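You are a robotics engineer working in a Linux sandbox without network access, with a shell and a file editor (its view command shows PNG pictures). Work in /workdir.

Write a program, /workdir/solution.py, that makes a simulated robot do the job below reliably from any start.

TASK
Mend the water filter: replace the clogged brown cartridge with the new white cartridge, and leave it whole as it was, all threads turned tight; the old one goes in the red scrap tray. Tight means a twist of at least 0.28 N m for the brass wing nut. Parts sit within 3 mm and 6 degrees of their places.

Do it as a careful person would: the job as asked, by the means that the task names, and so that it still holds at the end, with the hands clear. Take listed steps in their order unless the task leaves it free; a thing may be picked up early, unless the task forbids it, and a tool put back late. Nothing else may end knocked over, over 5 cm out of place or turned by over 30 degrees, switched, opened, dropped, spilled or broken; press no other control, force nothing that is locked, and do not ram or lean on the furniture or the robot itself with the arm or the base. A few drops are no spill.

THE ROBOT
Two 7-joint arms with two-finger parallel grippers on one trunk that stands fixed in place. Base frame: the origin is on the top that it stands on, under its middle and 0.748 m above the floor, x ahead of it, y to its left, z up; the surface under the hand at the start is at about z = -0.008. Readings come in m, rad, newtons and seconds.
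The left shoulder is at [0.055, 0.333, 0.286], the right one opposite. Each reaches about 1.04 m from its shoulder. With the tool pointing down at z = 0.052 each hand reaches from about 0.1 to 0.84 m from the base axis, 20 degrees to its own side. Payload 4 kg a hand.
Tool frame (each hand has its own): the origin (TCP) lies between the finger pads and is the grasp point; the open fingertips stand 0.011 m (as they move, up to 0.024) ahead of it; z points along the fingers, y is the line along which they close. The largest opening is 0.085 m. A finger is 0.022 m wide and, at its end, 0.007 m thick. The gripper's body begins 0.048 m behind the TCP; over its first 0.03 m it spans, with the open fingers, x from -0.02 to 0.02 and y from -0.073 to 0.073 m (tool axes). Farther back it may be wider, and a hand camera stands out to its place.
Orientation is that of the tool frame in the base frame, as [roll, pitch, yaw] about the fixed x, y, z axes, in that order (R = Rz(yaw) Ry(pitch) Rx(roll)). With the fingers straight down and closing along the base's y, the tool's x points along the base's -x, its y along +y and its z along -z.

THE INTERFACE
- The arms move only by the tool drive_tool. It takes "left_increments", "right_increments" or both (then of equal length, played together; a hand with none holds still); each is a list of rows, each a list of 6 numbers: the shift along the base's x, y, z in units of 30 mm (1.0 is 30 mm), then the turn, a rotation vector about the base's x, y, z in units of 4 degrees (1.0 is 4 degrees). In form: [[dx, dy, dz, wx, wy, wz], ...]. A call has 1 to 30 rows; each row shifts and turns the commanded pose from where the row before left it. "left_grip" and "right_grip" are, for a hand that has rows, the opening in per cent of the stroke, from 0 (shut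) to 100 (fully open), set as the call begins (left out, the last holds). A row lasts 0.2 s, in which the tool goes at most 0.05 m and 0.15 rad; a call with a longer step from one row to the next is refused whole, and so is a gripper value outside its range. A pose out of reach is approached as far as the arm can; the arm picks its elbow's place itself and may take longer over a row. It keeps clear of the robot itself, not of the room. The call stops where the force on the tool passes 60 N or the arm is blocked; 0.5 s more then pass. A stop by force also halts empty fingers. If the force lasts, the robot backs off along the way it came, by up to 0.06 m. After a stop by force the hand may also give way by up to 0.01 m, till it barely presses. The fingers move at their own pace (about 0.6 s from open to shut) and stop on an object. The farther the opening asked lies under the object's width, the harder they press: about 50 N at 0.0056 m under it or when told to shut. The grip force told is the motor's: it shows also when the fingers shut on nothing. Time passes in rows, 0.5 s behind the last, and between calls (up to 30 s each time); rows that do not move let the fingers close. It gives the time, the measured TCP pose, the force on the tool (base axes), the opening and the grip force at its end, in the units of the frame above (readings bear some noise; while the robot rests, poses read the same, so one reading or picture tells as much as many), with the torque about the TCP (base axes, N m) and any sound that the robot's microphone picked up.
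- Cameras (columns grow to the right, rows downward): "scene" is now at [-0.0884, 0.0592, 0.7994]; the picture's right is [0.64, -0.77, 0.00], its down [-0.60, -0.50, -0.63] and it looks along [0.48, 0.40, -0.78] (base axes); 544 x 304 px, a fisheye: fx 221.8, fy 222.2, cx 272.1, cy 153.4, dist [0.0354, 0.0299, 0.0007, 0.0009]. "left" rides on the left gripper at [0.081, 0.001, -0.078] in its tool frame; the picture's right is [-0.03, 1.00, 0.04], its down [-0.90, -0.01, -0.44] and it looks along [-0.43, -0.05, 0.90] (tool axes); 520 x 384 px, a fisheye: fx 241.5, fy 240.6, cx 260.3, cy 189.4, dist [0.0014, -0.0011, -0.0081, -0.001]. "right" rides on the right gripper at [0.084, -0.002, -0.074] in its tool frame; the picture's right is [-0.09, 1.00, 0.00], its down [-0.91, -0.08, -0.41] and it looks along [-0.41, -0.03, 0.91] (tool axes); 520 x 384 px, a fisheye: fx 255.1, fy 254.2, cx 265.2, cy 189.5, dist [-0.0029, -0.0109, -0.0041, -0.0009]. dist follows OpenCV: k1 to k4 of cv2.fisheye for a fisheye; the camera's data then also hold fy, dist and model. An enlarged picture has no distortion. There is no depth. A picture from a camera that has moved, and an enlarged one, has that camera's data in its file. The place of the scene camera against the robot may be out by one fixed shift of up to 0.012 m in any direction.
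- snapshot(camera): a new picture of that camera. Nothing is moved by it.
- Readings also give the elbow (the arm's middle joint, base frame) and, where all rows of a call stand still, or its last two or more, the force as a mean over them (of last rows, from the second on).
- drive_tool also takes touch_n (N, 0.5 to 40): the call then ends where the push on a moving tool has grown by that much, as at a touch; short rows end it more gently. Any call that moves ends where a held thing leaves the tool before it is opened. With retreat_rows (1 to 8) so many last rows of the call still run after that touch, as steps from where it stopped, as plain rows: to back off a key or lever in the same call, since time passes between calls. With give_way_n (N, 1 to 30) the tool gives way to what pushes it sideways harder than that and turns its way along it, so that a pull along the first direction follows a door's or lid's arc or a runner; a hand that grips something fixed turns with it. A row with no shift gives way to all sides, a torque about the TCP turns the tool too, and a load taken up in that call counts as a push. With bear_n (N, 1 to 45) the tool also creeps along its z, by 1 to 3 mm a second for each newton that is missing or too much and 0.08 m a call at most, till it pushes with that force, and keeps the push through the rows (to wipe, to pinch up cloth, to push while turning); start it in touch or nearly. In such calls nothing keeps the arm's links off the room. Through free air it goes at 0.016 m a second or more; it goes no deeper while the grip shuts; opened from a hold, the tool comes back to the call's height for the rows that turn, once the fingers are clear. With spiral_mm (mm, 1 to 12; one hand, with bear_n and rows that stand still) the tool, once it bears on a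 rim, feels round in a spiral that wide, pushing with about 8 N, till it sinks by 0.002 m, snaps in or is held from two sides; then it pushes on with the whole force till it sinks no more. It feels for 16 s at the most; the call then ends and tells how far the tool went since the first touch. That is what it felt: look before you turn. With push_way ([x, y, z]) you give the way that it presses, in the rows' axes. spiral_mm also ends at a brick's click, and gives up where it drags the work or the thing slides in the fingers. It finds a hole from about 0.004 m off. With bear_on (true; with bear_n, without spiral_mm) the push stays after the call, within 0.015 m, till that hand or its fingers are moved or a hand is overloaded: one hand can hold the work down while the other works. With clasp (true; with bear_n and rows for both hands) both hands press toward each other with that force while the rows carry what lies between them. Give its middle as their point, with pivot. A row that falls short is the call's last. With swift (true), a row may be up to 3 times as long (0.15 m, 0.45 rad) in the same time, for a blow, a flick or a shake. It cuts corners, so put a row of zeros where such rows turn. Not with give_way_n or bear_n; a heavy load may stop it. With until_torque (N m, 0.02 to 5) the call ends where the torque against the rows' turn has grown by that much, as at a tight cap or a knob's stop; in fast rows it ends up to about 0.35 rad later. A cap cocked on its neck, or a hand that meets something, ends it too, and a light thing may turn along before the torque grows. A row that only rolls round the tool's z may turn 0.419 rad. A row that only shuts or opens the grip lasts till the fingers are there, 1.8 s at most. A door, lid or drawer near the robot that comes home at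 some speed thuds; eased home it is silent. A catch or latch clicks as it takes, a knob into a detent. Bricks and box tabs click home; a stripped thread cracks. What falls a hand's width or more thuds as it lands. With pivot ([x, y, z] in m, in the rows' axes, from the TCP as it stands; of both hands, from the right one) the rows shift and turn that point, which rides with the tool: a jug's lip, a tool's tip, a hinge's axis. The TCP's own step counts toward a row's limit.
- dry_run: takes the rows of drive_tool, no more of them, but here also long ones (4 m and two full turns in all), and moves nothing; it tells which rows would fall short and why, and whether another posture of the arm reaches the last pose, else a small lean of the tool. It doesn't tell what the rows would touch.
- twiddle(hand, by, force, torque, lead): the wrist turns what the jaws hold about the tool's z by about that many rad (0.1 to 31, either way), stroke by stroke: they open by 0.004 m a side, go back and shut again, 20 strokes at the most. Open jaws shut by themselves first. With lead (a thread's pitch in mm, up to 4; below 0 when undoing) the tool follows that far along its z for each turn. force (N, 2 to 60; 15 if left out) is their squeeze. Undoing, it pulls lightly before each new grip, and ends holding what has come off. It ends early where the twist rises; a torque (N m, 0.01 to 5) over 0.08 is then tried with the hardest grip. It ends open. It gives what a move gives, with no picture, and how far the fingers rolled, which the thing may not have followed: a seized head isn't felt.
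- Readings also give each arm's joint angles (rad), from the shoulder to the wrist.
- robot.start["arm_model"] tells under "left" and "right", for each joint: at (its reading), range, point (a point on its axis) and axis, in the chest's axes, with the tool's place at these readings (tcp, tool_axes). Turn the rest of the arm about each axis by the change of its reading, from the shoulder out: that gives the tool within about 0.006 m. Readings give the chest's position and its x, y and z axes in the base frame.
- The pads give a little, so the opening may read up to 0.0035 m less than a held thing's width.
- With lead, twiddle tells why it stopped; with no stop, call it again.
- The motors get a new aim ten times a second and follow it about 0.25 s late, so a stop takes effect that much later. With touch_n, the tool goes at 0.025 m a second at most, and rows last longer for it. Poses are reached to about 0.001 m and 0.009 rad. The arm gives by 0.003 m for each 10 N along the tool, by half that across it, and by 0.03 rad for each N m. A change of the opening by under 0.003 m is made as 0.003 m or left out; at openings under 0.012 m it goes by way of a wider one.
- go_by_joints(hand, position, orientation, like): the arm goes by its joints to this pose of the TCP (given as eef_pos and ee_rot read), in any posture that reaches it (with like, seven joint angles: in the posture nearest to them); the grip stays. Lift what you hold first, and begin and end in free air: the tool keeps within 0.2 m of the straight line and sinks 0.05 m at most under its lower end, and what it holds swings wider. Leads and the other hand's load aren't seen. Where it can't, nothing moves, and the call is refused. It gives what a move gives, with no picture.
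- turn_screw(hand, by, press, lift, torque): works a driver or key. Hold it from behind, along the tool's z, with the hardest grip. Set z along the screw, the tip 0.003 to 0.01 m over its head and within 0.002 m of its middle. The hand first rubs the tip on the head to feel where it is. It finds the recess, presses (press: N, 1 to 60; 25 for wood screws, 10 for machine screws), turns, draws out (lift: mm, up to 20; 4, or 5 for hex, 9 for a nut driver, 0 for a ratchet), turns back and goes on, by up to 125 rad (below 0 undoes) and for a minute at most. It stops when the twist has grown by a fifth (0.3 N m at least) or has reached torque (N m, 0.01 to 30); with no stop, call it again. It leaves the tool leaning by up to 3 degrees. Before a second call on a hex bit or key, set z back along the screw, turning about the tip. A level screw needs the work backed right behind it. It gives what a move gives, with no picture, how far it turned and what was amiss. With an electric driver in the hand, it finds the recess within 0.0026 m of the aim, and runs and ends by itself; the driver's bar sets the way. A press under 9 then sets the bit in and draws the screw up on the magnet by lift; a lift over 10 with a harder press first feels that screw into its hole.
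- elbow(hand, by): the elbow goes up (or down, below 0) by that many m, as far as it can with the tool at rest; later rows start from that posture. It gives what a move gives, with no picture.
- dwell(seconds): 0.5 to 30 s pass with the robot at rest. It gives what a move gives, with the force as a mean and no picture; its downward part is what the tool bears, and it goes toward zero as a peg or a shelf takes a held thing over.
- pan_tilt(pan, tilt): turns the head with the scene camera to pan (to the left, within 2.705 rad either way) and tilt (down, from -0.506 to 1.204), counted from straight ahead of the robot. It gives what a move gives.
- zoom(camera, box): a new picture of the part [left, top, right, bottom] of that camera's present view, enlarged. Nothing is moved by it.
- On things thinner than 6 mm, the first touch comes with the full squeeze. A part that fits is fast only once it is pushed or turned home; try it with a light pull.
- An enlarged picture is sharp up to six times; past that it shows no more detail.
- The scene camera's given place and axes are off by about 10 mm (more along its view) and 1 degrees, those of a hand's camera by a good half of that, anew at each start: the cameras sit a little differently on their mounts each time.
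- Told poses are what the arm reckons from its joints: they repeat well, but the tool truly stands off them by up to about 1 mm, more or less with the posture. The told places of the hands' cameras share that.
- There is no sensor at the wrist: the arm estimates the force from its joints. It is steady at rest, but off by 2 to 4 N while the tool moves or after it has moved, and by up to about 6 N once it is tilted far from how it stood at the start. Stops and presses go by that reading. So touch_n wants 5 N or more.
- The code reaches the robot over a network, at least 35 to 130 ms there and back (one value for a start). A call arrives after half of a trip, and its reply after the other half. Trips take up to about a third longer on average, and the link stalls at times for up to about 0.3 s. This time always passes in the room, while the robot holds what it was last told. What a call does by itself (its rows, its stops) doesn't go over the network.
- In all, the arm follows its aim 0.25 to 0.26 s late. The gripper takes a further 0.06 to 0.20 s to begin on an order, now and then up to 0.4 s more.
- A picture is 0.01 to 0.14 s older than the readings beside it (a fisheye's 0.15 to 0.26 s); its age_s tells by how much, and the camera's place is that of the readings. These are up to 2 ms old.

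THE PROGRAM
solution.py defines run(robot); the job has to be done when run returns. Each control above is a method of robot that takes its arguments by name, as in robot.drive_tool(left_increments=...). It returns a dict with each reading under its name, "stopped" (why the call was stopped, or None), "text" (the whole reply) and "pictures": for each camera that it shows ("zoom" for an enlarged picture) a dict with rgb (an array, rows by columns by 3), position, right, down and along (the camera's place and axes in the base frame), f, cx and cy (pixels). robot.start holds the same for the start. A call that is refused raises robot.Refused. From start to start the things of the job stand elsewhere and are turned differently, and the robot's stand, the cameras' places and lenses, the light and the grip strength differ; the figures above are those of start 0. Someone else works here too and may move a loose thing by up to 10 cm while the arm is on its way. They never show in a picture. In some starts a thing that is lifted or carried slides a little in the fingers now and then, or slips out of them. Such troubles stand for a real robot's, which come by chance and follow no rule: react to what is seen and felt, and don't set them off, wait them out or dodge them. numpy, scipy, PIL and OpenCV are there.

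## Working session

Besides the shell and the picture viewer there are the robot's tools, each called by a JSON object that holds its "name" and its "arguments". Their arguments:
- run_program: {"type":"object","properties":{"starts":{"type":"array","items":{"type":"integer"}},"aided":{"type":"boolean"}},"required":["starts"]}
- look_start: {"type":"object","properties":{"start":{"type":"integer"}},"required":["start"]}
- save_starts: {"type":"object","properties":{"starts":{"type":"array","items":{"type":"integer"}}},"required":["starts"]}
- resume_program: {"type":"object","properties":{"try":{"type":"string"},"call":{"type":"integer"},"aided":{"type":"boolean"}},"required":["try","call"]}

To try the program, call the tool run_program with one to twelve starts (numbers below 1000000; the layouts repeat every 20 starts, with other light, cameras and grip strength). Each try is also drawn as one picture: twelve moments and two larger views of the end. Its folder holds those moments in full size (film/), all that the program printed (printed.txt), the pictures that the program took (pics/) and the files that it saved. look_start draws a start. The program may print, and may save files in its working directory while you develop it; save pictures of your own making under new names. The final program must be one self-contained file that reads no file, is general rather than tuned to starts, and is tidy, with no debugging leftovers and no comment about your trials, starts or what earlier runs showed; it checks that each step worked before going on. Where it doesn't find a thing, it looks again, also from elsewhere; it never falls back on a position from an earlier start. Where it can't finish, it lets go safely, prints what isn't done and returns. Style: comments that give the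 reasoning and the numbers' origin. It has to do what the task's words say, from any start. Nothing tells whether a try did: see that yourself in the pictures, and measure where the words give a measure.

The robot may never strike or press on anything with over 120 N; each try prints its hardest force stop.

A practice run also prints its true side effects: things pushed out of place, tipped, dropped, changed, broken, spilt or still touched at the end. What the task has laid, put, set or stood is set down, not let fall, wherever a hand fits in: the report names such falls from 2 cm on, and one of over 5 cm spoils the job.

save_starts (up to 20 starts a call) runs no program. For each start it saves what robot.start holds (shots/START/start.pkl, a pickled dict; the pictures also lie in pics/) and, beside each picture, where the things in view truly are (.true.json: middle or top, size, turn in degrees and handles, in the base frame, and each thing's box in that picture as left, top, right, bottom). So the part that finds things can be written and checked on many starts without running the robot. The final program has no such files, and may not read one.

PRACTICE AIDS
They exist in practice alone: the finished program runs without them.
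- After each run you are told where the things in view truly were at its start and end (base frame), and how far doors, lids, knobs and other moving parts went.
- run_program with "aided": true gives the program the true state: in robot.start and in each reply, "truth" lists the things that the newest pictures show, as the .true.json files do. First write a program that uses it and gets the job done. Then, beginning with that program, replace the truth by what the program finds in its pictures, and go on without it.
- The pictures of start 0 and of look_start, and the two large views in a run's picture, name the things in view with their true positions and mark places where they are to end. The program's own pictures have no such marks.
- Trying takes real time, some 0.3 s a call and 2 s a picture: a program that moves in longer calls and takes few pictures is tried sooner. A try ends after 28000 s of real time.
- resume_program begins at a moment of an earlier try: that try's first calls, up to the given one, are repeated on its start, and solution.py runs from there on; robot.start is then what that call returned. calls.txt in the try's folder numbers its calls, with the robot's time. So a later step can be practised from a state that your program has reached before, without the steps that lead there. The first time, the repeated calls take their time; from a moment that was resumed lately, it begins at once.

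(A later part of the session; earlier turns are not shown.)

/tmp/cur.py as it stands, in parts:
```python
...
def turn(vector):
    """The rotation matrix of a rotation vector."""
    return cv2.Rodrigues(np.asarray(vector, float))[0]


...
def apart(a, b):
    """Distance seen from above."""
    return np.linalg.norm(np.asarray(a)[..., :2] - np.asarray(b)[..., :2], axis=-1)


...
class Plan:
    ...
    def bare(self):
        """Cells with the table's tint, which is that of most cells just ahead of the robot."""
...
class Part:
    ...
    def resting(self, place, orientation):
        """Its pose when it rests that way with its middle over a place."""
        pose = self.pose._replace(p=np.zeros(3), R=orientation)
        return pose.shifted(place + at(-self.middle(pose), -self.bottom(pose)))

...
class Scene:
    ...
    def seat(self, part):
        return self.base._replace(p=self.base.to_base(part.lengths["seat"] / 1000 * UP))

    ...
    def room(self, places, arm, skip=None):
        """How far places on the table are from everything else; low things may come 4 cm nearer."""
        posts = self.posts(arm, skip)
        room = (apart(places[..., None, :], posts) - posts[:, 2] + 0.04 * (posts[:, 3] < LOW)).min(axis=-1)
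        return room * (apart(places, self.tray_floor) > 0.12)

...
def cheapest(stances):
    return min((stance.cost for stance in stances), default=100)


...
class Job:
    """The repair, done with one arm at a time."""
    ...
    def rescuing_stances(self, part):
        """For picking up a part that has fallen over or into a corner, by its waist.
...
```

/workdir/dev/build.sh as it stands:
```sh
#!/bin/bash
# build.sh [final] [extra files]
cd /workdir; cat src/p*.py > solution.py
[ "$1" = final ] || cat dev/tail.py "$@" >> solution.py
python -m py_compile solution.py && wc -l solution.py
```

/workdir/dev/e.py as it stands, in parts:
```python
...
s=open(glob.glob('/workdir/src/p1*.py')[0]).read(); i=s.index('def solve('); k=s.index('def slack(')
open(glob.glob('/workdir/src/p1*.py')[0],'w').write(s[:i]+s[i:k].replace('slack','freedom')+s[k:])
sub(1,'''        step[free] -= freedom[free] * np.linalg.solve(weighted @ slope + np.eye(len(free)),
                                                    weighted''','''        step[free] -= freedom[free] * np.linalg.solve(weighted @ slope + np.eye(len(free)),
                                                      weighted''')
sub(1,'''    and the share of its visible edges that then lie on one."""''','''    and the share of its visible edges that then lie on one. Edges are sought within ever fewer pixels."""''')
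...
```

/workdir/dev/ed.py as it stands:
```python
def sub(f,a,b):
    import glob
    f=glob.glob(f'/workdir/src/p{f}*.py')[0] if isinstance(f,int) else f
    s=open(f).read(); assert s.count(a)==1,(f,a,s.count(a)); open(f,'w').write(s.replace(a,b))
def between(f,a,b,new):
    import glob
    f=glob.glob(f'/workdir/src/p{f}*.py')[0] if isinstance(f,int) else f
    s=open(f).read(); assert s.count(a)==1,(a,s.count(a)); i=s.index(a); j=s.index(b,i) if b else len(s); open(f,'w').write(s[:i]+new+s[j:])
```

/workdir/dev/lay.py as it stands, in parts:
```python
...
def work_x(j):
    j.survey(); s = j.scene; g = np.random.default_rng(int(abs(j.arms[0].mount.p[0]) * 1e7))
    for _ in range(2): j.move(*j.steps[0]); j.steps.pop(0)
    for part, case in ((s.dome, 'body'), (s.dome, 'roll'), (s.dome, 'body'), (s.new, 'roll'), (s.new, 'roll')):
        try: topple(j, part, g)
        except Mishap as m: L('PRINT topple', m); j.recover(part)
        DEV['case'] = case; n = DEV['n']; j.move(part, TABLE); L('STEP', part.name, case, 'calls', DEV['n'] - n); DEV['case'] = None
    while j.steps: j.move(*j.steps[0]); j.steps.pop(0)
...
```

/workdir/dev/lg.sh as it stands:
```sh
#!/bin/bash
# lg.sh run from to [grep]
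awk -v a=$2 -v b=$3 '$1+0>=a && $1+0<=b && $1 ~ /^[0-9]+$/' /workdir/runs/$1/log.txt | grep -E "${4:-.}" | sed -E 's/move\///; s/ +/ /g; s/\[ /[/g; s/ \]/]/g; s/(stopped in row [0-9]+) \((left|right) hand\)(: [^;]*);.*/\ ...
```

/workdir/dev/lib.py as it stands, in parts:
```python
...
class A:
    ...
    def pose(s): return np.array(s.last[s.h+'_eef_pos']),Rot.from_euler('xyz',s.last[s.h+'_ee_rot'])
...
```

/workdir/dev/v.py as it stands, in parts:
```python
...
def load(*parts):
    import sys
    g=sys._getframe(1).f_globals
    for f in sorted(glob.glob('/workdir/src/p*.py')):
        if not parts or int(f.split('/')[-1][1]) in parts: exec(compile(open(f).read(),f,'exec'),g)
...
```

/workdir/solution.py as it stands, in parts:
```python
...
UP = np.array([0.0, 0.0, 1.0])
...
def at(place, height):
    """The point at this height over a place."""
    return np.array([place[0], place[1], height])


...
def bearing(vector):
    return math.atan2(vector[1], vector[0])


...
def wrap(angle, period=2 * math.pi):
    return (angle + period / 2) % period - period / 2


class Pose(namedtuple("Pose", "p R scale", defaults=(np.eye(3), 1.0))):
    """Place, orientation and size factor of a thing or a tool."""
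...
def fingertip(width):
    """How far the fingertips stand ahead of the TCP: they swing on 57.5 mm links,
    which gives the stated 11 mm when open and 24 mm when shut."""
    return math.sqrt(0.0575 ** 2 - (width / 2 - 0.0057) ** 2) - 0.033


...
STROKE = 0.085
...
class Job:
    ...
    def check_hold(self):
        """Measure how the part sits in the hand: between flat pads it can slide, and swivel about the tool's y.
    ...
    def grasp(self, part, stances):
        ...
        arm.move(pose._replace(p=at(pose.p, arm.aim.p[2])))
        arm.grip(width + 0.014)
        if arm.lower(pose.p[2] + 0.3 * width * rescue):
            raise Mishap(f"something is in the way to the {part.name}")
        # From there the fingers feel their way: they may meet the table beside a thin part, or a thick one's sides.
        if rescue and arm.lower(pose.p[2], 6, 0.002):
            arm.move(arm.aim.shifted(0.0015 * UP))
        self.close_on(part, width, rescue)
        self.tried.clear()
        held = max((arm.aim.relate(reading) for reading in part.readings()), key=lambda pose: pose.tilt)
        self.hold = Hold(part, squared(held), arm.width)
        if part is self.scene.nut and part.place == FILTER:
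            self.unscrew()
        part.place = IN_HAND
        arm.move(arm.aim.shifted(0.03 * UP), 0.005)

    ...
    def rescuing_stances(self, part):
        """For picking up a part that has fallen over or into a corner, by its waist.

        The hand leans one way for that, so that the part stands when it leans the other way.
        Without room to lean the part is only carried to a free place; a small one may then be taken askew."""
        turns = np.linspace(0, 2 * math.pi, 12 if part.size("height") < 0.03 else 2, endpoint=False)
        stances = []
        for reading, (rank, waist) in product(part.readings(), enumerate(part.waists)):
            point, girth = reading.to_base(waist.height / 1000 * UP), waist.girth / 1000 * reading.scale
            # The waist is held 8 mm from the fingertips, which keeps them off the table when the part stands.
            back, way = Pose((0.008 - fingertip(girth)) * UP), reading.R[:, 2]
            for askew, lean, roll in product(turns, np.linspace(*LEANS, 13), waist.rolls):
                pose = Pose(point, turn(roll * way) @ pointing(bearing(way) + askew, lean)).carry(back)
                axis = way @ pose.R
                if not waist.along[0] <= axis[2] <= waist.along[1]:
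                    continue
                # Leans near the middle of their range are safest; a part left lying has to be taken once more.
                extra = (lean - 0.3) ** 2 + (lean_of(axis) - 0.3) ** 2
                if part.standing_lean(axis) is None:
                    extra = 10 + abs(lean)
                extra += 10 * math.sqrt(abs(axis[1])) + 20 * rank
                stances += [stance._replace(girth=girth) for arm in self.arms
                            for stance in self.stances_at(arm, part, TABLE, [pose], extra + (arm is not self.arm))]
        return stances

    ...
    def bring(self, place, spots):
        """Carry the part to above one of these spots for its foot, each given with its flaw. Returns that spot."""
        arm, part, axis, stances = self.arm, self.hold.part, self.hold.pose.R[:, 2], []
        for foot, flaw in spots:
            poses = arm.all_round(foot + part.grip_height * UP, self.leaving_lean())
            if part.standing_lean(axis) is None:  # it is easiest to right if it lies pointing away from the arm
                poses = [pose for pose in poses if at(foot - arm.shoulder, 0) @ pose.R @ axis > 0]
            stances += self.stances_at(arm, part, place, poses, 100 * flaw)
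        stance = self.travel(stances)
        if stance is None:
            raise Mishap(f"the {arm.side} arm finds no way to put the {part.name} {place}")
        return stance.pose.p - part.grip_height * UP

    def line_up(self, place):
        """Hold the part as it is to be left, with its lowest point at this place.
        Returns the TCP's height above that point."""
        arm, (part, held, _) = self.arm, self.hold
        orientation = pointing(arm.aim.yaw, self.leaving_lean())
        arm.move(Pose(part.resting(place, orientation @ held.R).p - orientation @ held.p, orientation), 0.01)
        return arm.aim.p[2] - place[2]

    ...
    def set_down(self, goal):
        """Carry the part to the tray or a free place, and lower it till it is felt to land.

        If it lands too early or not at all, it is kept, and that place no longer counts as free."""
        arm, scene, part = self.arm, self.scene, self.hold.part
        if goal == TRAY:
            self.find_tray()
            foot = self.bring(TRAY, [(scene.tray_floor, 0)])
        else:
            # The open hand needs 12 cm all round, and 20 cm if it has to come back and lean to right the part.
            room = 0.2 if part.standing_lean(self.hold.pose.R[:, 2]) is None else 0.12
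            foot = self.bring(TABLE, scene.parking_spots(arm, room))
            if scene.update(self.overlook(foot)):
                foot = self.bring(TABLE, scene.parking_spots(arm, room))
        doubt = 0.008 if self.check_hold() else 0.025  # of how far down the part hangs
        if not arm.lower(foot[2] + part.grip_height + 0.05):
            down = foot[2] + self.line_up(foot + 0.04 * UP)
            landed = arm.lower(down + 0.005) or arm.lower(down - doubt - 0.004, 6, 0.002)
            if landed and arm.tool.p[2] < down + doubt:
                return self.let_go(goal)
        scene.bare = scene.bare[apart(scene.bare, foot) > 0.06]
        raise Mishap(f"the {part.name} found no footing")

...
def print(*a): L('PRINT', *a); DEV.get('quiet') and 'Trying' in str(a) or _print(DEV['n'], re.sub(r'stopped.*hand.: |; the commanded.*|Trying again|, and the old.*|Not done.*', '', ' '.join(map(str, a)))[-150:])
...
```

```bash
cd /workdir; for s in 154 142 143 149 144 156; do echo == $s; dev/lg.sh 028_start$s 0 2000 'PRINT|STEP|INSPECT False|close_on.* w (7|8)[0-9]\.' | cut -c1-150; done
```

```text
== 154
190 work_x/grasp/close_on/grip l [544. 168.2 52.9] F [1 0 1] T -0.2 w 85.8 
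209 PRINT Trying again: the dome is not where it should be
306 STEP dome body calls 139
363 STEP dome roll calls 40
405 work_x/grasp/close_on/grip l [465.4 79.7 52.4] F [-2 1 1] T -0.18 w 85.8 
424 PRINT Trying again: the dome is not where it should be
486 INSPECT False dome astray guess [55. 326. 39.] err [-36. -243. -722.] tilt 0 true [0.479, 0.342, 0.789] 32
608 STEP dome body calls 226
667 STEP new cartridge roll calls 39
679 PRINT topple the new cartridge is not where it should be
720 STEP new cartridge roll calls 38
953 PRINT The filter is mended, and the old cartridge is in the tray.
== 142
201 work_x/grasp/close_on/grip r [139.2 37.7 36.8] F [-1 1 0] T 0.1 w 85.1 
246 PRINT Trying again: stopped in row 4: the held thing left the tool
287 STEP dome body calls 106
328 PRINT Trying again: stopped in row 4: the held thing left the tool
367 PRINT Trying again: the dome found no footing
369 PRINT Trying again: stopped in row 9: the held thing left the tool
422 STEP dome roll calls 116
464 work_x/grasp/close_on/grip l [140.2 -152.4 37.2] F [0 -2 -2] T 0.44 w 85.1 
626 STEP dome body calls 184
669 PRINT Trying again: stopped in row 6: the held thing left the tool
709 STEP new cartridge roll calls 62
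753 PRINT Trying again: stopped (right hand): the held thing left the tool; the commanded pose is now the measured one
764 INSPECT False new cartridge astray guess [279. -391. 20.] err [34. -141. 239.] tilt 40 true [0.315, -0.38, 0.019] 90
770 INSPECT False new cartridge astray guess [431. -622. 20.] err [34. -141. 239.] tilt 40 true [0.315, -0.38, 0.019] 90
776 INSPECT False new cartridge astray guess [427. -574. 20.] err [34. -141. 239.] tilt 40 true [0.315, -0.38, 0.019] 90
813 STEP new cartridge roll calls 84
921 PRINT Trying again: stopped (right hand): the held thing left the tool; the commanded pose is now the measured one
1079 PRINT The filter is mended, and the old cartridge is in the tray.
== 143
197 work_x/grasp/close_on/grip r [156.2 -32.2 41.3] F [0 -1 2] T 0.06 w 82.0 
214 STEP dome body calls 46
271 STEP dome roll calls 39
310 work_x/grasp/close_on/grip r [561.6 -482.5 39.9] F [1 -1 1] T 0.13 w 82.4 
346 PRINT Trying again: stopped in row 6: the held thing left the tool
385 STEP dome body calls 95
444 STEP new cartridge roll calls 38
496 PRINT Trying again: the new cartridge found no footing
508 PRINT Trying again: the new cartridge found no footing
519 PRINT Trying again: the new cartridge found no footing
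530 PRINT Trying again: the new cartridge found no footing
541 PRINT Trying again: the new cartridge found no footing
553 PRINT Trying again: the new cartridge found no footing
558 PRINT Trying again: stopped in row 7: the held thing left the tool
601 STEP new cartridge roll calls 137
644 PRINT Trying again: stopped (right hand): the held thing left the tool; the commanded pose is now the measured one
669 PRINT Trying again: stopped in row 6: the held thing left the tool
915 PRINT The filter is mended, and the old cartridge is in the tray.
== 149
160 work_x/grasp/close_on/grip l [418.7 395.2 41.3] F [1 1 -1] T 0.01 w 79.9 
177 STEP dome body calls 37
193 PRINT topple stopped in row 6: the held thing left the tool
205 STEP dome roll calls 9
241 work_x/grasp/close_on/grip l [551.3 311.2 40.6] F [0 2 0] T 0.02 w 79.9 
260 STEP dome body calls 39
319 STEP new cartridge roll calls 40
359 PRINT Trying again: stopped (left hand): the held thing left the tool; the commanded pose is now the measured one
389 PRINT Trying again: stopped in row 1: the held thing left the tool
401 STEP new cartridge roll calls 65
511 PRINT Trying again: stopped in row 8: the held thing left the tool
593 PRINT Trying again: stopped (left hand): the held thing left the tool; the commanded pose is now the measured one
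712 PRINT The filter is mended, and the old cartridge is in the tray.
== 144
202 work_x/grasp/close_on/grip l [249.2 -60.3 36.7] F [0 -1 0] T -0.15 w 74.4 
220 STEP dome body calls 38
277 STEP dome roll calls 38
315 work_x/grasp/close_on/grip l [503. 556. 38.7] F [-1 0 2] T -0.05 w 74.7 
334 STEP dome body calls 38
394 PRINT Trying again: the new cartridge found no footing
409 PRINT Trying again: the new cartridge is not where it should be
423 STEP new cartridge roll calls 63
476 STEP new cartridge roll calls 37
643 PRINT Trying again: stopped (left hand): the held thing left the tool; the commanded pose is now the measured one
667 PRINT Trying again: stopped in row 7: the held thing left the tool
803 PRINT The filter is mended, and the old cartridge is in the tray.
== 156
198 work_x/grasp/close_on/grip r [262. 50.7 41.8] F [-1 -1 -1] T 0.19 w 80.9 
215 STEP dome body calls 44
268 PRINT Trying again: stopped in row 4: the held thing left the tool
281 STEP dome roll calls 47
319 work_x/grasp/close_on/grip l [570.1 -151.5 41.4] F [-2 0 4] T -0.03 w 80.0 
320 PRINT Trying again: stopped in row 6: the held thing left the tool
362 STEP dome body calls 65
389 INSPECT False new cartridge astray guess [536. 11. 25.] err [209. -21. 61.] tilt 49 true [0.231, 0.158, 0.022] 90
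395 INSPECT False new cartridge astray guess [383. 29. 25.] err [209. -21. 61.] tilt 49 true [0.231, 0.158, 0.022] 90
420 PRINT Trying again: stopped in row 6: the held thing left the tool
460 STEP new cartridge roll calls 80
516 STEP new cartridge roll calls 37
742 PRINT The filter is mended, and the old cartridge is in the tray.
```

```bash
cd /workdir && dev/lg.sh 028_start143 472 509 | sed 's/work_x\///' | cut -c1-170; echo; dev/lg.sh 028_start144 370 410 | sed 's/work_x\///' | grep -v "look\b" | cut -c1-170
```

```text
472 find/hunt/inspect/look_twice/look l [178.2 -175.1 276.3] F [1 1 1] T 0.17 w 85.2 
473 FIT inspect/locate CARTRIDGE [187.6 -109.5 23.5] tilt 90.0 s 1.011 share 0.65
473 INSPECT True new cartridge on the table guess [145. -128. 24.] err [0. 2. 1.] tilt 90 true [0.145, -0.13, 0.022] 90
474 grasp/use/raise_arm/swing l [439. 203. 785.9] F [1 0 2] T -0.08 w 85.2 
475 grasp/swing r [163.2 -116.7 354.9] F [1 0 1] T 0.08 w 68.8 
475 STANCE 47 (8.9, 'right', 'lean', -0.18, 'twist', -0.76)
476 grasp/grip r [163.4 -116.7 354.8] F [1 0 1] T 0.07 w 85.2 
477 grasp/lower/move r [163.2 -116.8 204.6] F [-1 -1 1] T 0.28 w 85.2 
478 grasp/lower/move r [163.1 -116.7 85.5] F [0 1 2] T 0.21 w 85.2 
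479 grasp/sight/look r [163.1 -116.6 85.6] F [0 0 2] T 0.21 w 85.2 
480 FIT grasp/sight CARTRIDGE [188.8 -110.7 22.3] tilt 90.2 s 1.011 share 0.8
481 grasp/move r [163.9 -118.1 85.3] F [1 1 2] T 0.08 w 85.2 
482 grasp/grip r [164. -118.1 85.3] F [0 1 2] T 0.08 w 69.2 
483 grasp/lower/move r [164.2 -118. 48.9] F [1 -2 0] T 0.03 w 69.2 
484 grasp/lower/move r [164.4 -117.6 33.2] F [1 1 2] T 0.02 w 69.2 
485 grasp/close_on/grip r [164.4 -117.6 33.3] F [1 1 2] T 0.02 w 55.2 
486 grasp/move r [164.3 -117.6 62.7] F [1 0 0] T -0.05 w 55.2 held[-20 1 17] tilt90 yaw-87 
487 set_down/bring/rise/move r [164.6 -118. 387.9] F [0 1 0] T 0.22 w 55.2 held[-20 0 17] tilt90 yaw-87 
488 set_down/bring/swing r [403.7 -515.1 343.6] F [4 -1 3] T 0.28 w 55.2 held[-19 0 17] tilt172 yaw1 
489 set_down/bring/move r [457.9 -621.9 204.1] F [2 0 4] T -0.1 w 55.2 held[-20 0 17] tilt172 yaw1 
489 STANCE 64 (8.4, 'right', 'lean', 1.25, 'twist', 1.8)
490 set_down/overlook/look r [457.6 -621.8 204.1] F [2 0 4] T -0.06 w 55.2 held[-20 1 17] tilt172 yaw1 
492 FIT set_down/check_hold CARTRIDGE [-64.5 -0. 23.8] tilt 99.9 s 1.011 share 0.89
493 set_down/lower/move r [457.7 -621.6 123.6] F [3 0 4] T 0.28 w 55.2 held[-19 0 17] tilt172 yaw1 
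494 set_down/line_up/move r [454.7 -630.2 108.5] F [4 -1 4] T 0.39 w 55.2 held[-19 0 17] tilt172 yaw1 
495 set_down/lower/move r [454.6 -630.4 95.6] F [3 -1 5] T 0.35 w 54.0 held[-53 0 14] tilt180 yaw10 stopped in row 6: TOUCH
496 set_down/lower/move r [454.6 -630.5 95.6] F [3 -2 4] T 0.39 w 54.0 held[-53 0 14] tilt180 yaw10 stopped in row 3: TOUCH
496 PRINT Trying again: the new cartridge found no footing
497 recover r [454.6 -630.5 95.6] F [3 -2 4] T 0.38 w 54.0 held[-53 0 14] tilt180 yaw10 
498 set_down/bring/rise/move r [454.3 -630. 187.3] F [4 -2 3] T 0.25 w 54.0 held[-53 0 14] tilt180 yaw10 
499 set_down/bring/rise r [418.8 -558.9 300.] F [3 -1 4] T 0.12 w 54.0 held[-53 0 15] tilt180 yaw10 
500 set_down/bring/swing r [473.9 -685.9 298.8] F [4 -1 3] T 0.27 w 54.0 held[-53 0 14] tilt180 yaw10 
500 STANCE 56 (7.2, 'right', 'lean', 1.25, 'twist', 1.6)
501 set_down/overlook/look r [474.2 -686.2 299.1] F [3 -2 4] T 0.21 w 54.0 held[-53 -1 15] tilt180 yaw10 
503 FIT set_down/check_hold CARTRIDGE [-80.7 -0.9 23.2] tilt 90.5 s 1.011 share 0.2
503 FIT set_down/check_hold CARTRIDGE [-107.5 0.3 18.2] tilt 90.6 s 1.011 share 0.28
504 set_down/lower/move r [474. -685.8 151.7] F [4 -1 4] T 0.33 w 53.6 held[-53 0 14] tilt180 yaw10 
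505 set_down/lower/move r [473.8 -685.5 123.] F [2 -2 4] T 0.23 w 53.6 held[-53 0 15] tilt180 yaw10 
506 set_down/line_up/move r [467.7 -693.3 107.4] F [2 0 4] T -0.03 w 53.6 held[-52 0 15] tilt180 yaw10 
507 set_down/lower/move r [468.3 -693.6 95.5] F [3 0 3] T 0.07 w 53.6 held[-53 0 14] tilt180 yaw10 stopped in row 6: TOUCH
508 set_down/lower/move r [468.4 -693.7 95.5] F [4 0 3] T 0.21 w 53.6 held[-53 0 15] tilt180 yaw10 stopped in row 3: TOUCH
508 PRINT Trying again: the new cartridge found no footing
509 recover r [468.4 -693.7 95.5] F [4 -1 3] T 0.19 w 53.6 held[-53 0 15] tilt180 yaw10 

370 grasp/swing r [183.9 60.7 246.7] F [0 -1 -1] T -0.03 w 85.2 
370 STANCE 55 (8.3, 'right', 'lean', -0.18, 'twist', -1.72)
371 grasp/grip r [183.9 60.6 246.6] F [0 -1 -1] T -0.01 w 85.2 
372 grasp/lower/move r [184.2 60.9 99.3] F [0 -2 0] T -0.12 w 85.2 
373 grasp/lower/move r [184.4 61. 79.8] F [0 0 2] T -0.03 w 85.2 
375 FIT grasp/sight CARTRIDGE [204. 48.8 18.] tilt 89.8 s 0.915 share 0.8
376 grasp/move r [185.4 61.5 80.2] F [0 -1 0] T -0.2 w 85.2 
377 grasp/grip r [185.3 61.5 80.] F [0 -2 0] T -0.21 w 63.9 
378 grasp/lower/move r [184.9 61.4 45.6] F [2 0 0] T 0.11 w 63.9 
379 grasp/lower/move r [185.1 61.5 30.6] F [1 -1 -2] T 0.12 w 63.9 
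380 grasp/close_on/grip r [185.1 61.5 30.7] F [1 -1 -1] T 0.13 w 49.5 
381 grasp/move r [185.1 61. 60.1] F [0 -1 -2] T -0.12 w 49.5 held[-17 0 18] tilt90 yaw-87 
382 set_down/bring/rise/move r [184.3 60.6 275.1] F [1 -2 -1] T -0.18 w 49.5 held[-18 0 18] tilt90 yaw-87 
383 set_down/bring/swing/swing/swing r [335.7 98.4 275.6] F [-1 0 0] T -0.1 w 49.5 held[-18 0 18] tilt107 yaw-77 
384 set_down/bring/swing/swing/swing r [449.1 125.7 275.3] F [-1 1 2] T -0.18 w 49.5 held[-18 0 17] tilt136 yaw-57 
385 set_down/bring/swing/swing/swing r [412.9 167.4 274.7] F [0 0 0] T 0.0 w 49.5 held[-18 -1 18] tilt155 yaw-66 
386 set_down/bring/swing/swing/swing r [170. 129.9 274.9] F [3 -1 -1] T 0.46 w 49.5 held[-17 0 17] tilt172 yaw-56 
386 STANCE 100 (7.9, 'right', 'lean', 1.25, 'twist', 0.6)
389 FIT set_down/check_hold CARTRIDGE [-58.3 -0. 24.6] tilt 99.8 s 0.915 share 0.86
390 set_down/lower/move r [169.4 129.5 127.9] F [1 -2 1] T 0.3 w 49.5 held[-17 0 18] tilt172 yaw-56 
391 set_down/lower/move r [169.7 129.5 117.8] F [2 -2 1] T 0.26 w 49.5 held[-17 -1 18] tilt171 yaw-56 
392 set_down/line_up/move r [173.8 119.2 101.2] F [1 -1 0] T 0.23 w 49.5 held[-17 -1 18] tilt171 yaw-56 
393 set_down/lower/move r [173.6 119.6 81.7] F [2 -2 2] T 0.29 w 48.3 held[-45 0 13] tilt180 yaw-42 stopped in row 7: TOUCH
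394 set_down/lower/move r [173.7 119.8 81.7] F [1 -3 2] T 0.17 w 48.3 held[-45 0 13] tilt180 yaw-42 stopped in row 3: TOUCH
394 PRINT Trying again: the new cartridge found no footing
395 recover r [173.6 119.7 81.7] F [1 -2 1] T 0.18 w 48.3 held[-45 0 13] tilt180 yaw-42 
396 set_down/bring/rise/move r [173.8 119.3 275.1] F [2 -1 -2] T 0.26 w 48.3 held[-45 -1 13] tilt180 yaw-42 
396 REFUSED set_down/bring/swing/swing/swing right [0.498 0.064 0.274] [0.7 0.3 0. 2. -1.1 0.1 2.3] it found no way there; nothing
397 set_down/bring/swing r [169.6 194.3 274.7] F [3 -2 0] T 0.39 w 48.3 held[-45 0 13] tilt180 yaw-42 
397 STANCE 104 (8.6, 'right', 'lean', 1.25, 'twist', 0.6)
400 FIT set_down/check_hold CARTRIDGE [-59.4 0.1 54.1] tilt 124.4 s 0.915 share 0.19
400 FIT set_down/check_hold CARTRIDGE [-50.8 3.9 -16.2] tilt 59.1 s 0.915 share 0.32
401 set_down/lower/move r [169.9 194.1 128.4] F [3 -2 0] T 0.35 w 48.3 held[-45 -1 13] tilt180 yaw-41 
402 set_down/lower/move r [169.8 194.3 118.7] F [2 -2 1] T 0.26 w 48.3 held[-45 -1 13] tilt180 yaw-41 
403 set_down/line_up/move r [174.5 183.7 101.2] F [2 -1 0] T 0.22 w 48.3 held[-44 0 13] tilt180 yaw-41 
404 set_down/lower/move r [173.9 183.8 81.6] F [2 -2 -1] T 0.34 w 48.3 held[-45 -1 13] tilt180 yaw-42 stopped in row 7: TOUCH
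405 set_down/lower/move r [173.8 184. 81.6] F [2 -2 0] T 0.32 w 48.3 held[-45 -1 13] tilt180 yaw-42 stopped in row 3: TOUCH
406 set_down/let_go/grip r [174.3 184. 81.5] F [2 -1 -1] T 0.29 w 84.0 
407 set_down/let_go/move r [173.8 183.1 134.5] F [3 -2 -1] T 0.28 w 84.0 
409 FIT let_go/sight CARTRIDGE [175.6 181.3 5.6] tilt 0.0 s 0.915 share 0.19
409 PRINT Trying again: the new cartridge is not where it should be
410 recover r [174.5 183.6 134.4] F [3 -2 -1] T 0.35 w 84.0 
```

```bash
cd /workdir && f(){ dev/lg.sh 028_start$1 $2 $3 "$4" | sed 's/work_x\///; s/ T -\?[0-9.]* / /' | grep -v "look\b" | cut -c1-150; echo; }; f 142 244 246; f 142 326 328; f 142 362 369; f 142 455 626 'STANCE [0-9]{1,3} \(([5-9]|[0-9][0-9])\.|INSPECT|close_on|let_go/move'; f 156 317 320; f 149 386 389
```

```text
244 set_down/lower/move r [570. -477.7 223.4] F [-1 1 -2] w 35.6 held[69 0 22] tilt90 yaw90 
245 set_down/lower/move r [569.7 -478. 188.] F [0 0 -2] w 35.6 held[69 0 22] tilt90 yaw90 
246 set_down/line_up/move r [574.7 -463.2 165.3] F [0 0 -1] w 13.2 held[66 0 140] tilt94 yaw-81 heard: thud stopped in row 4: the held thing left the 
246 PRINT Trying again: stopped in row 4: the held thing left the tool

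326 grasp/close_on/grip r [305.6 -510.7 46.8] F [0 1 0] w 36.0 
327 grasp/move r [304.8 -510.3 76.1] F [0 1 -5] w 36.0 held[-65 0 38] tilt90 yaw84 
328 set_down/bring/rise/move r [305.5 -510.9 151.1] F [0 0 -2] w 0.0 held[-12 -28 144] tilt90 yaw66 stopped in row 4: the held thing left the tool
328 PRINT Trying again: stopped in row 4: the held thing left the tool

362 set_down/lower/move l [153.7 -126. 224.3] F [0 -1 -2] w 35.6 held[5 -9 88] tilt58 yaw66 
363 set_down/lower/move l [153.8 -126.1 188.3] F [0 0 -2] w 35.6 held[4 -9 87] tilt58 yaw66 
364 set_down/line_up/move l [165.7 -121. 179.] F [-1 1 -3] w 35.6 held[4 -9 88] tilt58 yaw66 
365 set_down/lower/move l [164.9 -121.1 143.4] F [0 2 -4] w 35.6 held[5 -9 88] tilt58 yaw66 
366 set_down/lower/move l [164.8 -121.6 113.1] F [-1 1 -2] w 35.6 held[5 -8 88] tilt58 yaw67 stopped in row 17: TOUCH
367 set_down/lower/move l [165.3 -121.6 112.] F [-1 0 1] w 35.6 held[6 -9 88] tilt59 yaw68 
367 PRINT Trying again: the dome found no footing
368 recover l [165.4 -121.5 111.9] F [-1 0 2] w 35.6 held[6 -9 88] tilt59 yaw68 
369 set_down/bring/rise/move l [164.7 -121.3 265.9] F [-2 0 -2] w 0.0 held[-202 -31 73] tilt144 yaw-21 heard: thud stopped in row 9: the held thing le
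369 PRINT Trying again: stopped in row 9: the held thing left the tool

464 grasp/close_on/grip l [140.2 -152.4 37.2] F [0 -2 -2] w 85.1 
468 STANCE 160 (6.4, 'left', 'lean', -0.18, 'twist', 1.6)
479 set_down/let_go/move l [439.2 431.9 118.8] F [-1 0 0] w 85.1 
489 INSPECT True dome on the table guess [444. 420. 34.] err [1. 0. -1.] tilt 90 true [0.442, 0.42, 0.033] 90
490 STANCE 54 (10.9, 'left', 'lean', 0.14, 'twist', 1.77)
500 grasp/close_on/grip l [459.4 352. 44.7] F [-2 0 0] w 35.6 
503 STANCE 160 (6.2, 'left', 'lean', 0.14, 'twist', 1.8)
514 set_down/let_go/move l [473. 355.6 111.1] F [-2 -1 -1] w 69.3 
524 INSPECT True dome on the table guess [442. 419. 34.] err [1. -0. -1.] tilt 90 true [0.44, 0.419, 0.033] 90
525 STANCE 47 (10.9, 'left', 'lean', 0.14, 'twist', 1.96)
535 grasp/close_on/grip l [471. 355.3 45.8] F [-1 1 0] w 35.3 
538 STANCE 160 (6.3, 'left', 'lean', 0.14, 'twist', 1.8)
549 set_down/let_go/move l [474.4 354.4 111.9] F [-1 0 -1] w 69.3 
559 INSPECT True dome on the table guess [456. 423. 34.] err [2. -0. -1.] tilt 90 true [0.454, 0.423, 0.033] 90
560 STANCE 44 (10.9, 'left', 'lean', 0.14, 'twist', 1.96)
570 grasp/close_on/grip l [485.9 359.4 45.6] F [-2 2 0] w 36.0 
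573 STANCE 160 (6.3, 'left', 'lean', 0.14, 'twist', 2.0)
584 set_down/let_go/move l [485.5 362.1 111.8] F [-1 0 0] w 70.0 
594 INSPECT True dome on the table guess [450. 424. 34.] err [2. -0. -0.] tilt 90 true [0.448, 0.424, 0.033] 90
605 grasp/close_on/grip l [493. 367. 48.5] F [-1 0 1] w 34.7 
613 STANCE 100 (10.9, 'left', 'lean', 1.25, 'twist', -0.4)
624 set_down/let_go/move l [558. 498.6 169.] F [-2 -3 -1] w 69.3 

317 grasp/lower/move l [570.3 -151.7 64.9] F [0 1 1] w 85.3 
318 grasp/lower/move l [569.8 -151.4 40.2] F [-2 0 3] w 85.3 
319 grasp/close_on/grip l [570.1 -151.5 41.4] F [-2 0 4] w 80.0 
320 grasp/move l [570. -152.1 82.3] F [-4 2 11] w 58.0 held[12 0 46] tilt90 yaw90 stopped in row 6: the held thing left the tool
320 PRINT Trying again: stopped in row 6: the held thing left the tool

386 FIT set_down/check_hold CARTRIDGE [-42. -0. 66.6] tilt 149.7 s 0.986 share 0.88
387 set_down/lower/move l [185.7 -190.3 236.8] F [1 3 -2] w 51.5 held[-20 -1 27] tilt4 yaw45 
388 set_down/lower/move l [186. -190. 121.1] F [1 2 1] w 51.5 held[-21 -1 27] tilt4 yaw45 
389 set_down/line_up/move l [184.2 -191.2 114.2] F [0 1 0] w 23.8 held[-39 -1 62] tilt0 yaw44 stopped in row 1: the held thing left the tool
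389 PRINT Trying again: stopped in row 1: the held thing left the tool
```

```bash
cd /workdir/dev && cat > /tmp/e3.py <<'E'
import sys; sys.path.insert(0,'/workdir/dev')
from ed import *
sub(5,'''            back, way = Pose((0.008 - fingertip(girth)) * UP), reading.R[:, 2]
''','''            # On one that would wedge in the open hand, they stop short, where they have 3 mm of play.
            depth = 0.008 if girth < STROKE - 0.003 else -math.sqrt(girth ** 2 - (STROKE - 0.003) ** 2) / 2
            back, way = Pose((depth - fingertip(girth)) * UP), reading.R[:, 2]
''')
sub(5,'''        self.tried.clear()
''','''        if not rescue:  # a rescue may leave the part lying, and must then not be repeated
            self.tried.clear()
''')
sub(5,'''                poses = [pose for pose in poses if at(foot - arm.shoulder, 0) @ pose.R @ axis > 0]''',
'''                poses = [pose for pose in poses if abs(wrap(bearing(pose.R @ axis) - bearing(foot - arm.shoulder))) < 1]''')
sub(5,'''and 20 cm if it has''','''and 22 cm if it has''')
sub(5,'''room = 0.2 if''','''room = 0.22 if''')
sub(5,'''        doubt = 0.008 if self.check_hold() else 0.025  # of how far down the part hangs
''','''        # How far down the part hangs is in doubt; if it isn't seen, by a pad's whole length.
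        doubt = 0.008 if self.check_hold() else 0.04
''')
sub(5,'''self.line_up(foot + 0.04 * UP)''','''self.line_up(foot + 0.045 * UP)''')
E
python3 /tmp/e3.py; cd ..; dev/build.sh final; awk 'length>120{print FILENAME": "FNR}' solution.py; grep -n "def set_down" -A28 solution.py; grep -n "def rescuing_stances" -A32 solution.py
```

```text
1702 solution.py
1484:    def set_down(self, goal):
1485-        """Carry the part to the tray or a free place, and lower it till it is felt to land.
1486-
1487-        If it lands too early or not at all, it is kept, and that place no longer counts as free."""
1488-        arm, scene, part = self.arm, self.scene, self.hold.part
1489-        if goal == TRAY:
1490-            self.find_tray()
1491-            foot = self.bring(TRAY, [(scene.tray_floor, 0)])
1492-        else:
1493-            # The open hand needs 12 cm all round, and 22 cm if it has to come back and lean to right the part.
1494-            room = 0.22 if part.standing_lean(self.hold.pose.R[:, 2]) is None else 0.12
1495-            foot = self.bring(TABLE, scene.parking_spots(arm, room))
1496-            if scene.update(self.overlook(foot)):
1497-                foot = self.bring(TABLE, scene.parking_spots(arm, room))
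1498-        # How far down the part hangs is in doubt; if it isn't seen, by a pad's whole length.
1499-        doubt = 0.008 if self.check_hold() else 0.04
1500-        if not arm.lower(foot[2] + part.grip_height + 0.05):
1501-            down = foot[2] + self.line_up(foot + 0.045 * UP)
1502-            landed = arm.lower(down + 0.005) or arm.lower(down - doubt - 0.004, 6, 0.002)
1503-            if landed and arm.tool.p[2] < down + doubt:
1504-                return self.let_go(goal)
1505-        scene.bare = scene.bare[apart(scene.bare, foot) > 0.06]
1506-        raise Mishap(f"the {part.name} found no footing")
1507-
1508-    def scrap(self):
1509-        """Stand the held part in the tray, and see that nobody has moved the tray away meanwhile."""
1510-        part = self.hold.part
1511-        self.set_down(TRAY)
1512-        self.find_tray()
1416:    def rescuing_stances(self, part):
1417-        """For picking up a part that has fallen over or into a corner, by its waist.
1418-
1419-        The hand leans one way for that, so that the part stands when it leans the other way.
1420-        Without room to lean the part is only carried to a free place; a small one may then be taken askew."""
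1421-        turns = np.linspace(0, 2 * math.pi, 12 if part.size("height") < 0.03 else 2, endpoint=False)
1422-        stances = []
1423-        for reading, (rank, waist) in product(part.readings(), enumerate(part.waists)):
1424-            point, girth = reading.to_base(waist.height / 1000 * UP), waist.girth / 1000 * reading.scale
1425-            # The waist is held 8 mm from the fingertips, which keeps them off the table when the part stands.
1426-            # On one that would wedge in the open hand, they stop short, where they have 3 mm of play.
1427-            depth = 0.008 if girth < STROKE - 0.003 else -math.sqrt(girth ** 2 - (STROKE - 0.003) ** 2) / 2
1428-            back, way = Pose((depth - fingertip(girth)) * UP), reading.R[:, 2]
1429-            for askew, lean, roll in product(turns, np.linspace(*LEANS, 13), waist.rolls):
1430-                pose = Pose(point, turn(roll * way) @ pointing(bearing(way) + askew, lean)).carry(back)
1431-                axis = way @ pose.R
1432-                if not waist.along[0] <= axis[2] <= waist.along[1]:
1433-                    continue
1434-                # Leans near the middle of their range are safest; a part left lying has to be taken once more.
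1435-                extra = (lean - 0.3) ** 2 + (lean_of(axis) - 0.3) ** 2
1436-                if part.standing_lean(axis) is None:
1437-                    extra = 10 + abs(lean)
1438-                extra += 10 * math.sqrt(abs(axis[1])) + 20 * rank
1439-                stances += [stance._replace(girth=girth) for arm in self.arms
1440-                            for stance in self.stances_at(arm, part, TABLE, [pose], extra + (arm is not self.arm))]
1441-        return stances
1442-
1443-    # ------------------------------------------------------------ leaving
1444-
1445-    def leaving_lean(self):
1446-        """The lean at which the held part will stand; if there is none, it is left as it hangs."""
1447-        lean = self.hold.part.standing_lean(self.hold.pose.R[:, 2])
1448-        return lean_of(self.arm.aim.R[2]) if lean is None else lean
```

```bash
cd /workdir && cp solution.py /tmp/cur.py && cp dev/final_v4.py /tmp/old.py && cat > /tmp/r9.py <<'E'
import os; os.environ['OMP_NUM_THREADS']='1'
import sys,pickle,time,importlib; sys.path.insert(0,'/tmp')
from types import SimpleNamespace as NS
import numpy as np, math
for mod in ('old','cur'):
    M=importlib.import_module(mod)
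    for run,lay in (('028_start149',9),('028_start156',16)):
        st=pickle.load(open(f'shots/{lay}/start.pkl','rb')); D=pickle.load(open(f'runs/{run}/log.pkl','rb'))
        j=M.Job(NS(start=st)); s=j.scene; s.base=M.Pose(*D['base']); s.tray,s.walls,s.bare=D['tray'],D['walls'],D['bare']; j.arm=j.arms[0]
        for p in s.parts: p.pose=s.base; p.pose=s.seat(p); p.place=M.FILTER
        def cost(part,xy,yaw):
            part.place=M.TABLE; part.pose=part.resting(M.at(xy,s.table),M.turn(yaw*M.UP)@M.turn([0,math.pi/2,0]))
            c=M.cheapest(j.rescuing_stances(part)); part.place=M.ASTRAY; return c
        if lay==9: t=time.time(); print(mod,'209 case',cost(s.dome,(.689,.308),.1),round(time.time()-t,2))
        g=np.random.default_rng(0); b=s.bare[(M.apart(s.bare,s.base.p)<.65)&(s.room(s.bare,j.arm)>.06)&(s.bare[:,0]>.1)]
        for part in (s.dome,s.new):
            c=np.array([cost(part,b[g.integers(len(b))],g.uniform(0,6.28)) for _ in range(150)])
            print(mod,lay,part.name,'none',(c==100).mean().round(2),'>40',((c>40)&(c!=100)).mean().round(2))
E
python3 /tmp/r9.py
```

```text
old 209 case 100 0.02
old 9 dome none 0.05 >40 0.17
old 9 new cartridge none 0.0 >40 0.0
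old 16 dome none 0.29 >40 0.11
old 16 new cartridge none 0.11 >40 0.03
cur 209 case 51.78367404023146 0.08
cur 9 dome none 0.0 >40 0.03
cur 9 new cartridge none 0.0 >40 0.0
cur 16 dome none 0.19 >40 0.03
cur 16 new cartridge none 0.07 >40 0.01
```

```bash
cd /workdir && sed -e "s/((s.dome, 'body'), (s.dome, 'roll'), (s.dome, 'body'), (s.new, 'roll'), (s.new, 'roll'))/((s.dome, 'body'), (s.dome, 'body'))/" dev/lay.py > dev/lay2.py && dev/build.sh dev/lay2.py
```

```text
1806 solution.py
```

{"name": "run_program", "arguments": {"starts": [174,162,167,175], "aided": true}}

```text
start 174: the program ran to its end; ended at 990 s after 521 calls; force stops 0; side effects: none; picture: runs/029_start174/film.png
truly, at the start (base frame, m): white cartridge middle [0.137, -0.234, 0.043], turned -63.0 degrees; black sealing cap middle [0.319, -0.022, 0.144], turned -85.0 degrees; clear filter dome middle [0.319, -0.022, 0.114], turned -85.0 degrees; brass wing nut middle [0.319, -0.022, 0.198], turned -85.0 degrees; clogged brown cartridge middle [0.319, -0.022, 0.091], turned -85.0 degrees; bore scrap top [0.319, 0.252, -0.002], turned -91.0 degrees; red scrap tray middle [0.319, 0.252, 0.009], turned -91.0 degrees; leaflet middle [0.671, -0.049, 0.117], turned -100.0 degrees
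truly, at the end (base frame, m): white cartridge middle [0.32, -0.022, 0.091], turned -69.0 degrees; black sealing cap middle [0.319, -0.023, 0.144], turned -119.0 degrees; clear filter dome middle [0.319, -0.022, 0.114], turned -91.0 degrees; brass wing nut middle [0.319, -0.022, 0.198], turned -101.0 degrees; clogged brown cartridge middle [0.32, 0.253, 0.047], turned -1.0 degrees; bore scrap top [0.319, 0.252, -0.002], turned -91.0 degrees
519 The filter is mended
end 521 990.3

start 162: the program ran to its end; ended at 1582 s after 725 calls; force stops 0; side effects: bore dome on the floor; picture: runs/029_start162/film.png
truly, at the start (base frame, m): white cartridge middle [0.285, -0.23, 0.039], turned -70.0 degrees; black sealing cap middle [0.289, -0.019, 0.14], turned -87.0 degrees; clear filter dome middle [0.289, -0.019, 0.11], turned -87.0 degrees; brass wing nut middle [0.289, -0.019, 0.195], turned -61.0 degrees; clogged brown cartridge middle [0.289, -0.019, 0.087], turned -87.0 degrees; bore scrap top [0.292, 0.235, -0.006], turned -80.0 degrees; leaflet middle [0.504, 0.001, 0.127], turned -95.0 degrees; red scrap tray middle [0.292, 0.235, 0.006], turned -80.0 degrees
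truly, at the end (base frame, m): white cartridge middle [0.284, -0.23, 0.039], turned -70.0 degrees; black sealing cap middle [0.289, -0.019, 0.14], turned -87.0 degrees; clear filter dome middle [0.271, 0.666, -0.707], turned -99.0 degrees; brass wing nut middle [0.154, -0.127, 0.002], turned -20.0 degrees; clogged brown cartridge middle [0.289, -0.019, 0.087], turned -87.0 degrees; bore scrap top [0.292, 0.235, -0.006], turned -80.0 degrees
588 Giving up: the dome is nowhere to be seen
588 
end 589 1581.8

start 167: the program ran to its end; ended at 1098 s after 544 calls; force stops 0; side effects: none; picture: runs/029_start167/film.png
truly, at the start (base frame, m): white cartridge middle [0.212, -0.2, 0.045], turned -61.0 degrees; black sealing cap middle [0.238, -0.056, 0.147], turned -87.0 degrees; clear filter dome middle [0.238, -0.056, 0.116], turned -87.0 degrees; brass wing nut middle [0.238, -0.056, 0.202], turned 134.0 degrees; clogged brown cartridge middle [0.238, -0.056, 0.093], turned -87.0 degrees; bore scrap top [0.195, 0.206, 0.001], turned -74.0 degrees; leaflet middle [0.574, -0.083, 0.137], turned -90.0 degrees; red scrap tray middle [0.195, 0.206, 0.012], turned -74.0 degrees
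truly, at the end (base frame, m): white cartridge middle [0.238, -0.055, 0.093], turned -87.0 degrees; black sealing cap middle [0.237, -0.056, 0.147], turned -98.0 degrees; clear filter dome middle [0.238, -0.056, 0.116], turned -120.0 degrees; brass wing nut middle [0.238, -0.056, 0.2], turned 12.0 degrees; clogged brown cartridge middle [0.196, 0.207, 0.05], turned -45.0 degrees; bore scrap top [0.195, 0.206, 0.001], turned -74.0 degrees
542 The filter is mended
end 544 1097.9

start 175: the program ran to its end; ended at 1405 s after 524 calls; force stops 0; side effects: none; picture: runs/029_start175/film.png
truly, at the start (base frame, m): white cartridge middle [0.353, -0.289, 0.048], turned -16.0 degrees; black sealing cap middle [0.289, -0.018, 0.148], turned -85.0 degrees; clear filter dome middle [0.289, -0.018, 0.118], turned -85.0 degrees; brass wing nut middle [0.289, -0.018, 0.201], turned -1.0 degrees; clogged brown cartridge middle [0.289, -0.018, 0.095], turned -85.0 degrees; bore scrap top [0.272, 0.254, 0.003], turned -89.0 degrees; leaflet middle [0.57, -0.067, 0.138], turned -88.0 degrees; red scrap tray middle [0.272, 0.254, 0.013], turned -89.0 degrees
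truly, at the end (base frame, m): white cartridge middle [0.353, -0.289, 0.048], turned -16.0 degrees; black sealing cap middle [0.289, -0.018, 0.148], turned -85.0 degrees; clear filter dome middle [0.337, -0.56, 0.07], turned 11.0 degrees; brass wing nut middle [0.218, -0.175, 0.011], turned -95.0 degrees; clogged brown cartridge middle [0.289, -0.018, 0.095], turned -85.0 degrees; bore scrap top [0.272, 0.254, 0.003], turned -89.0 degrees
486 Giving up: the dome is nowhere to be seen
486 
end 487 1404.7
```

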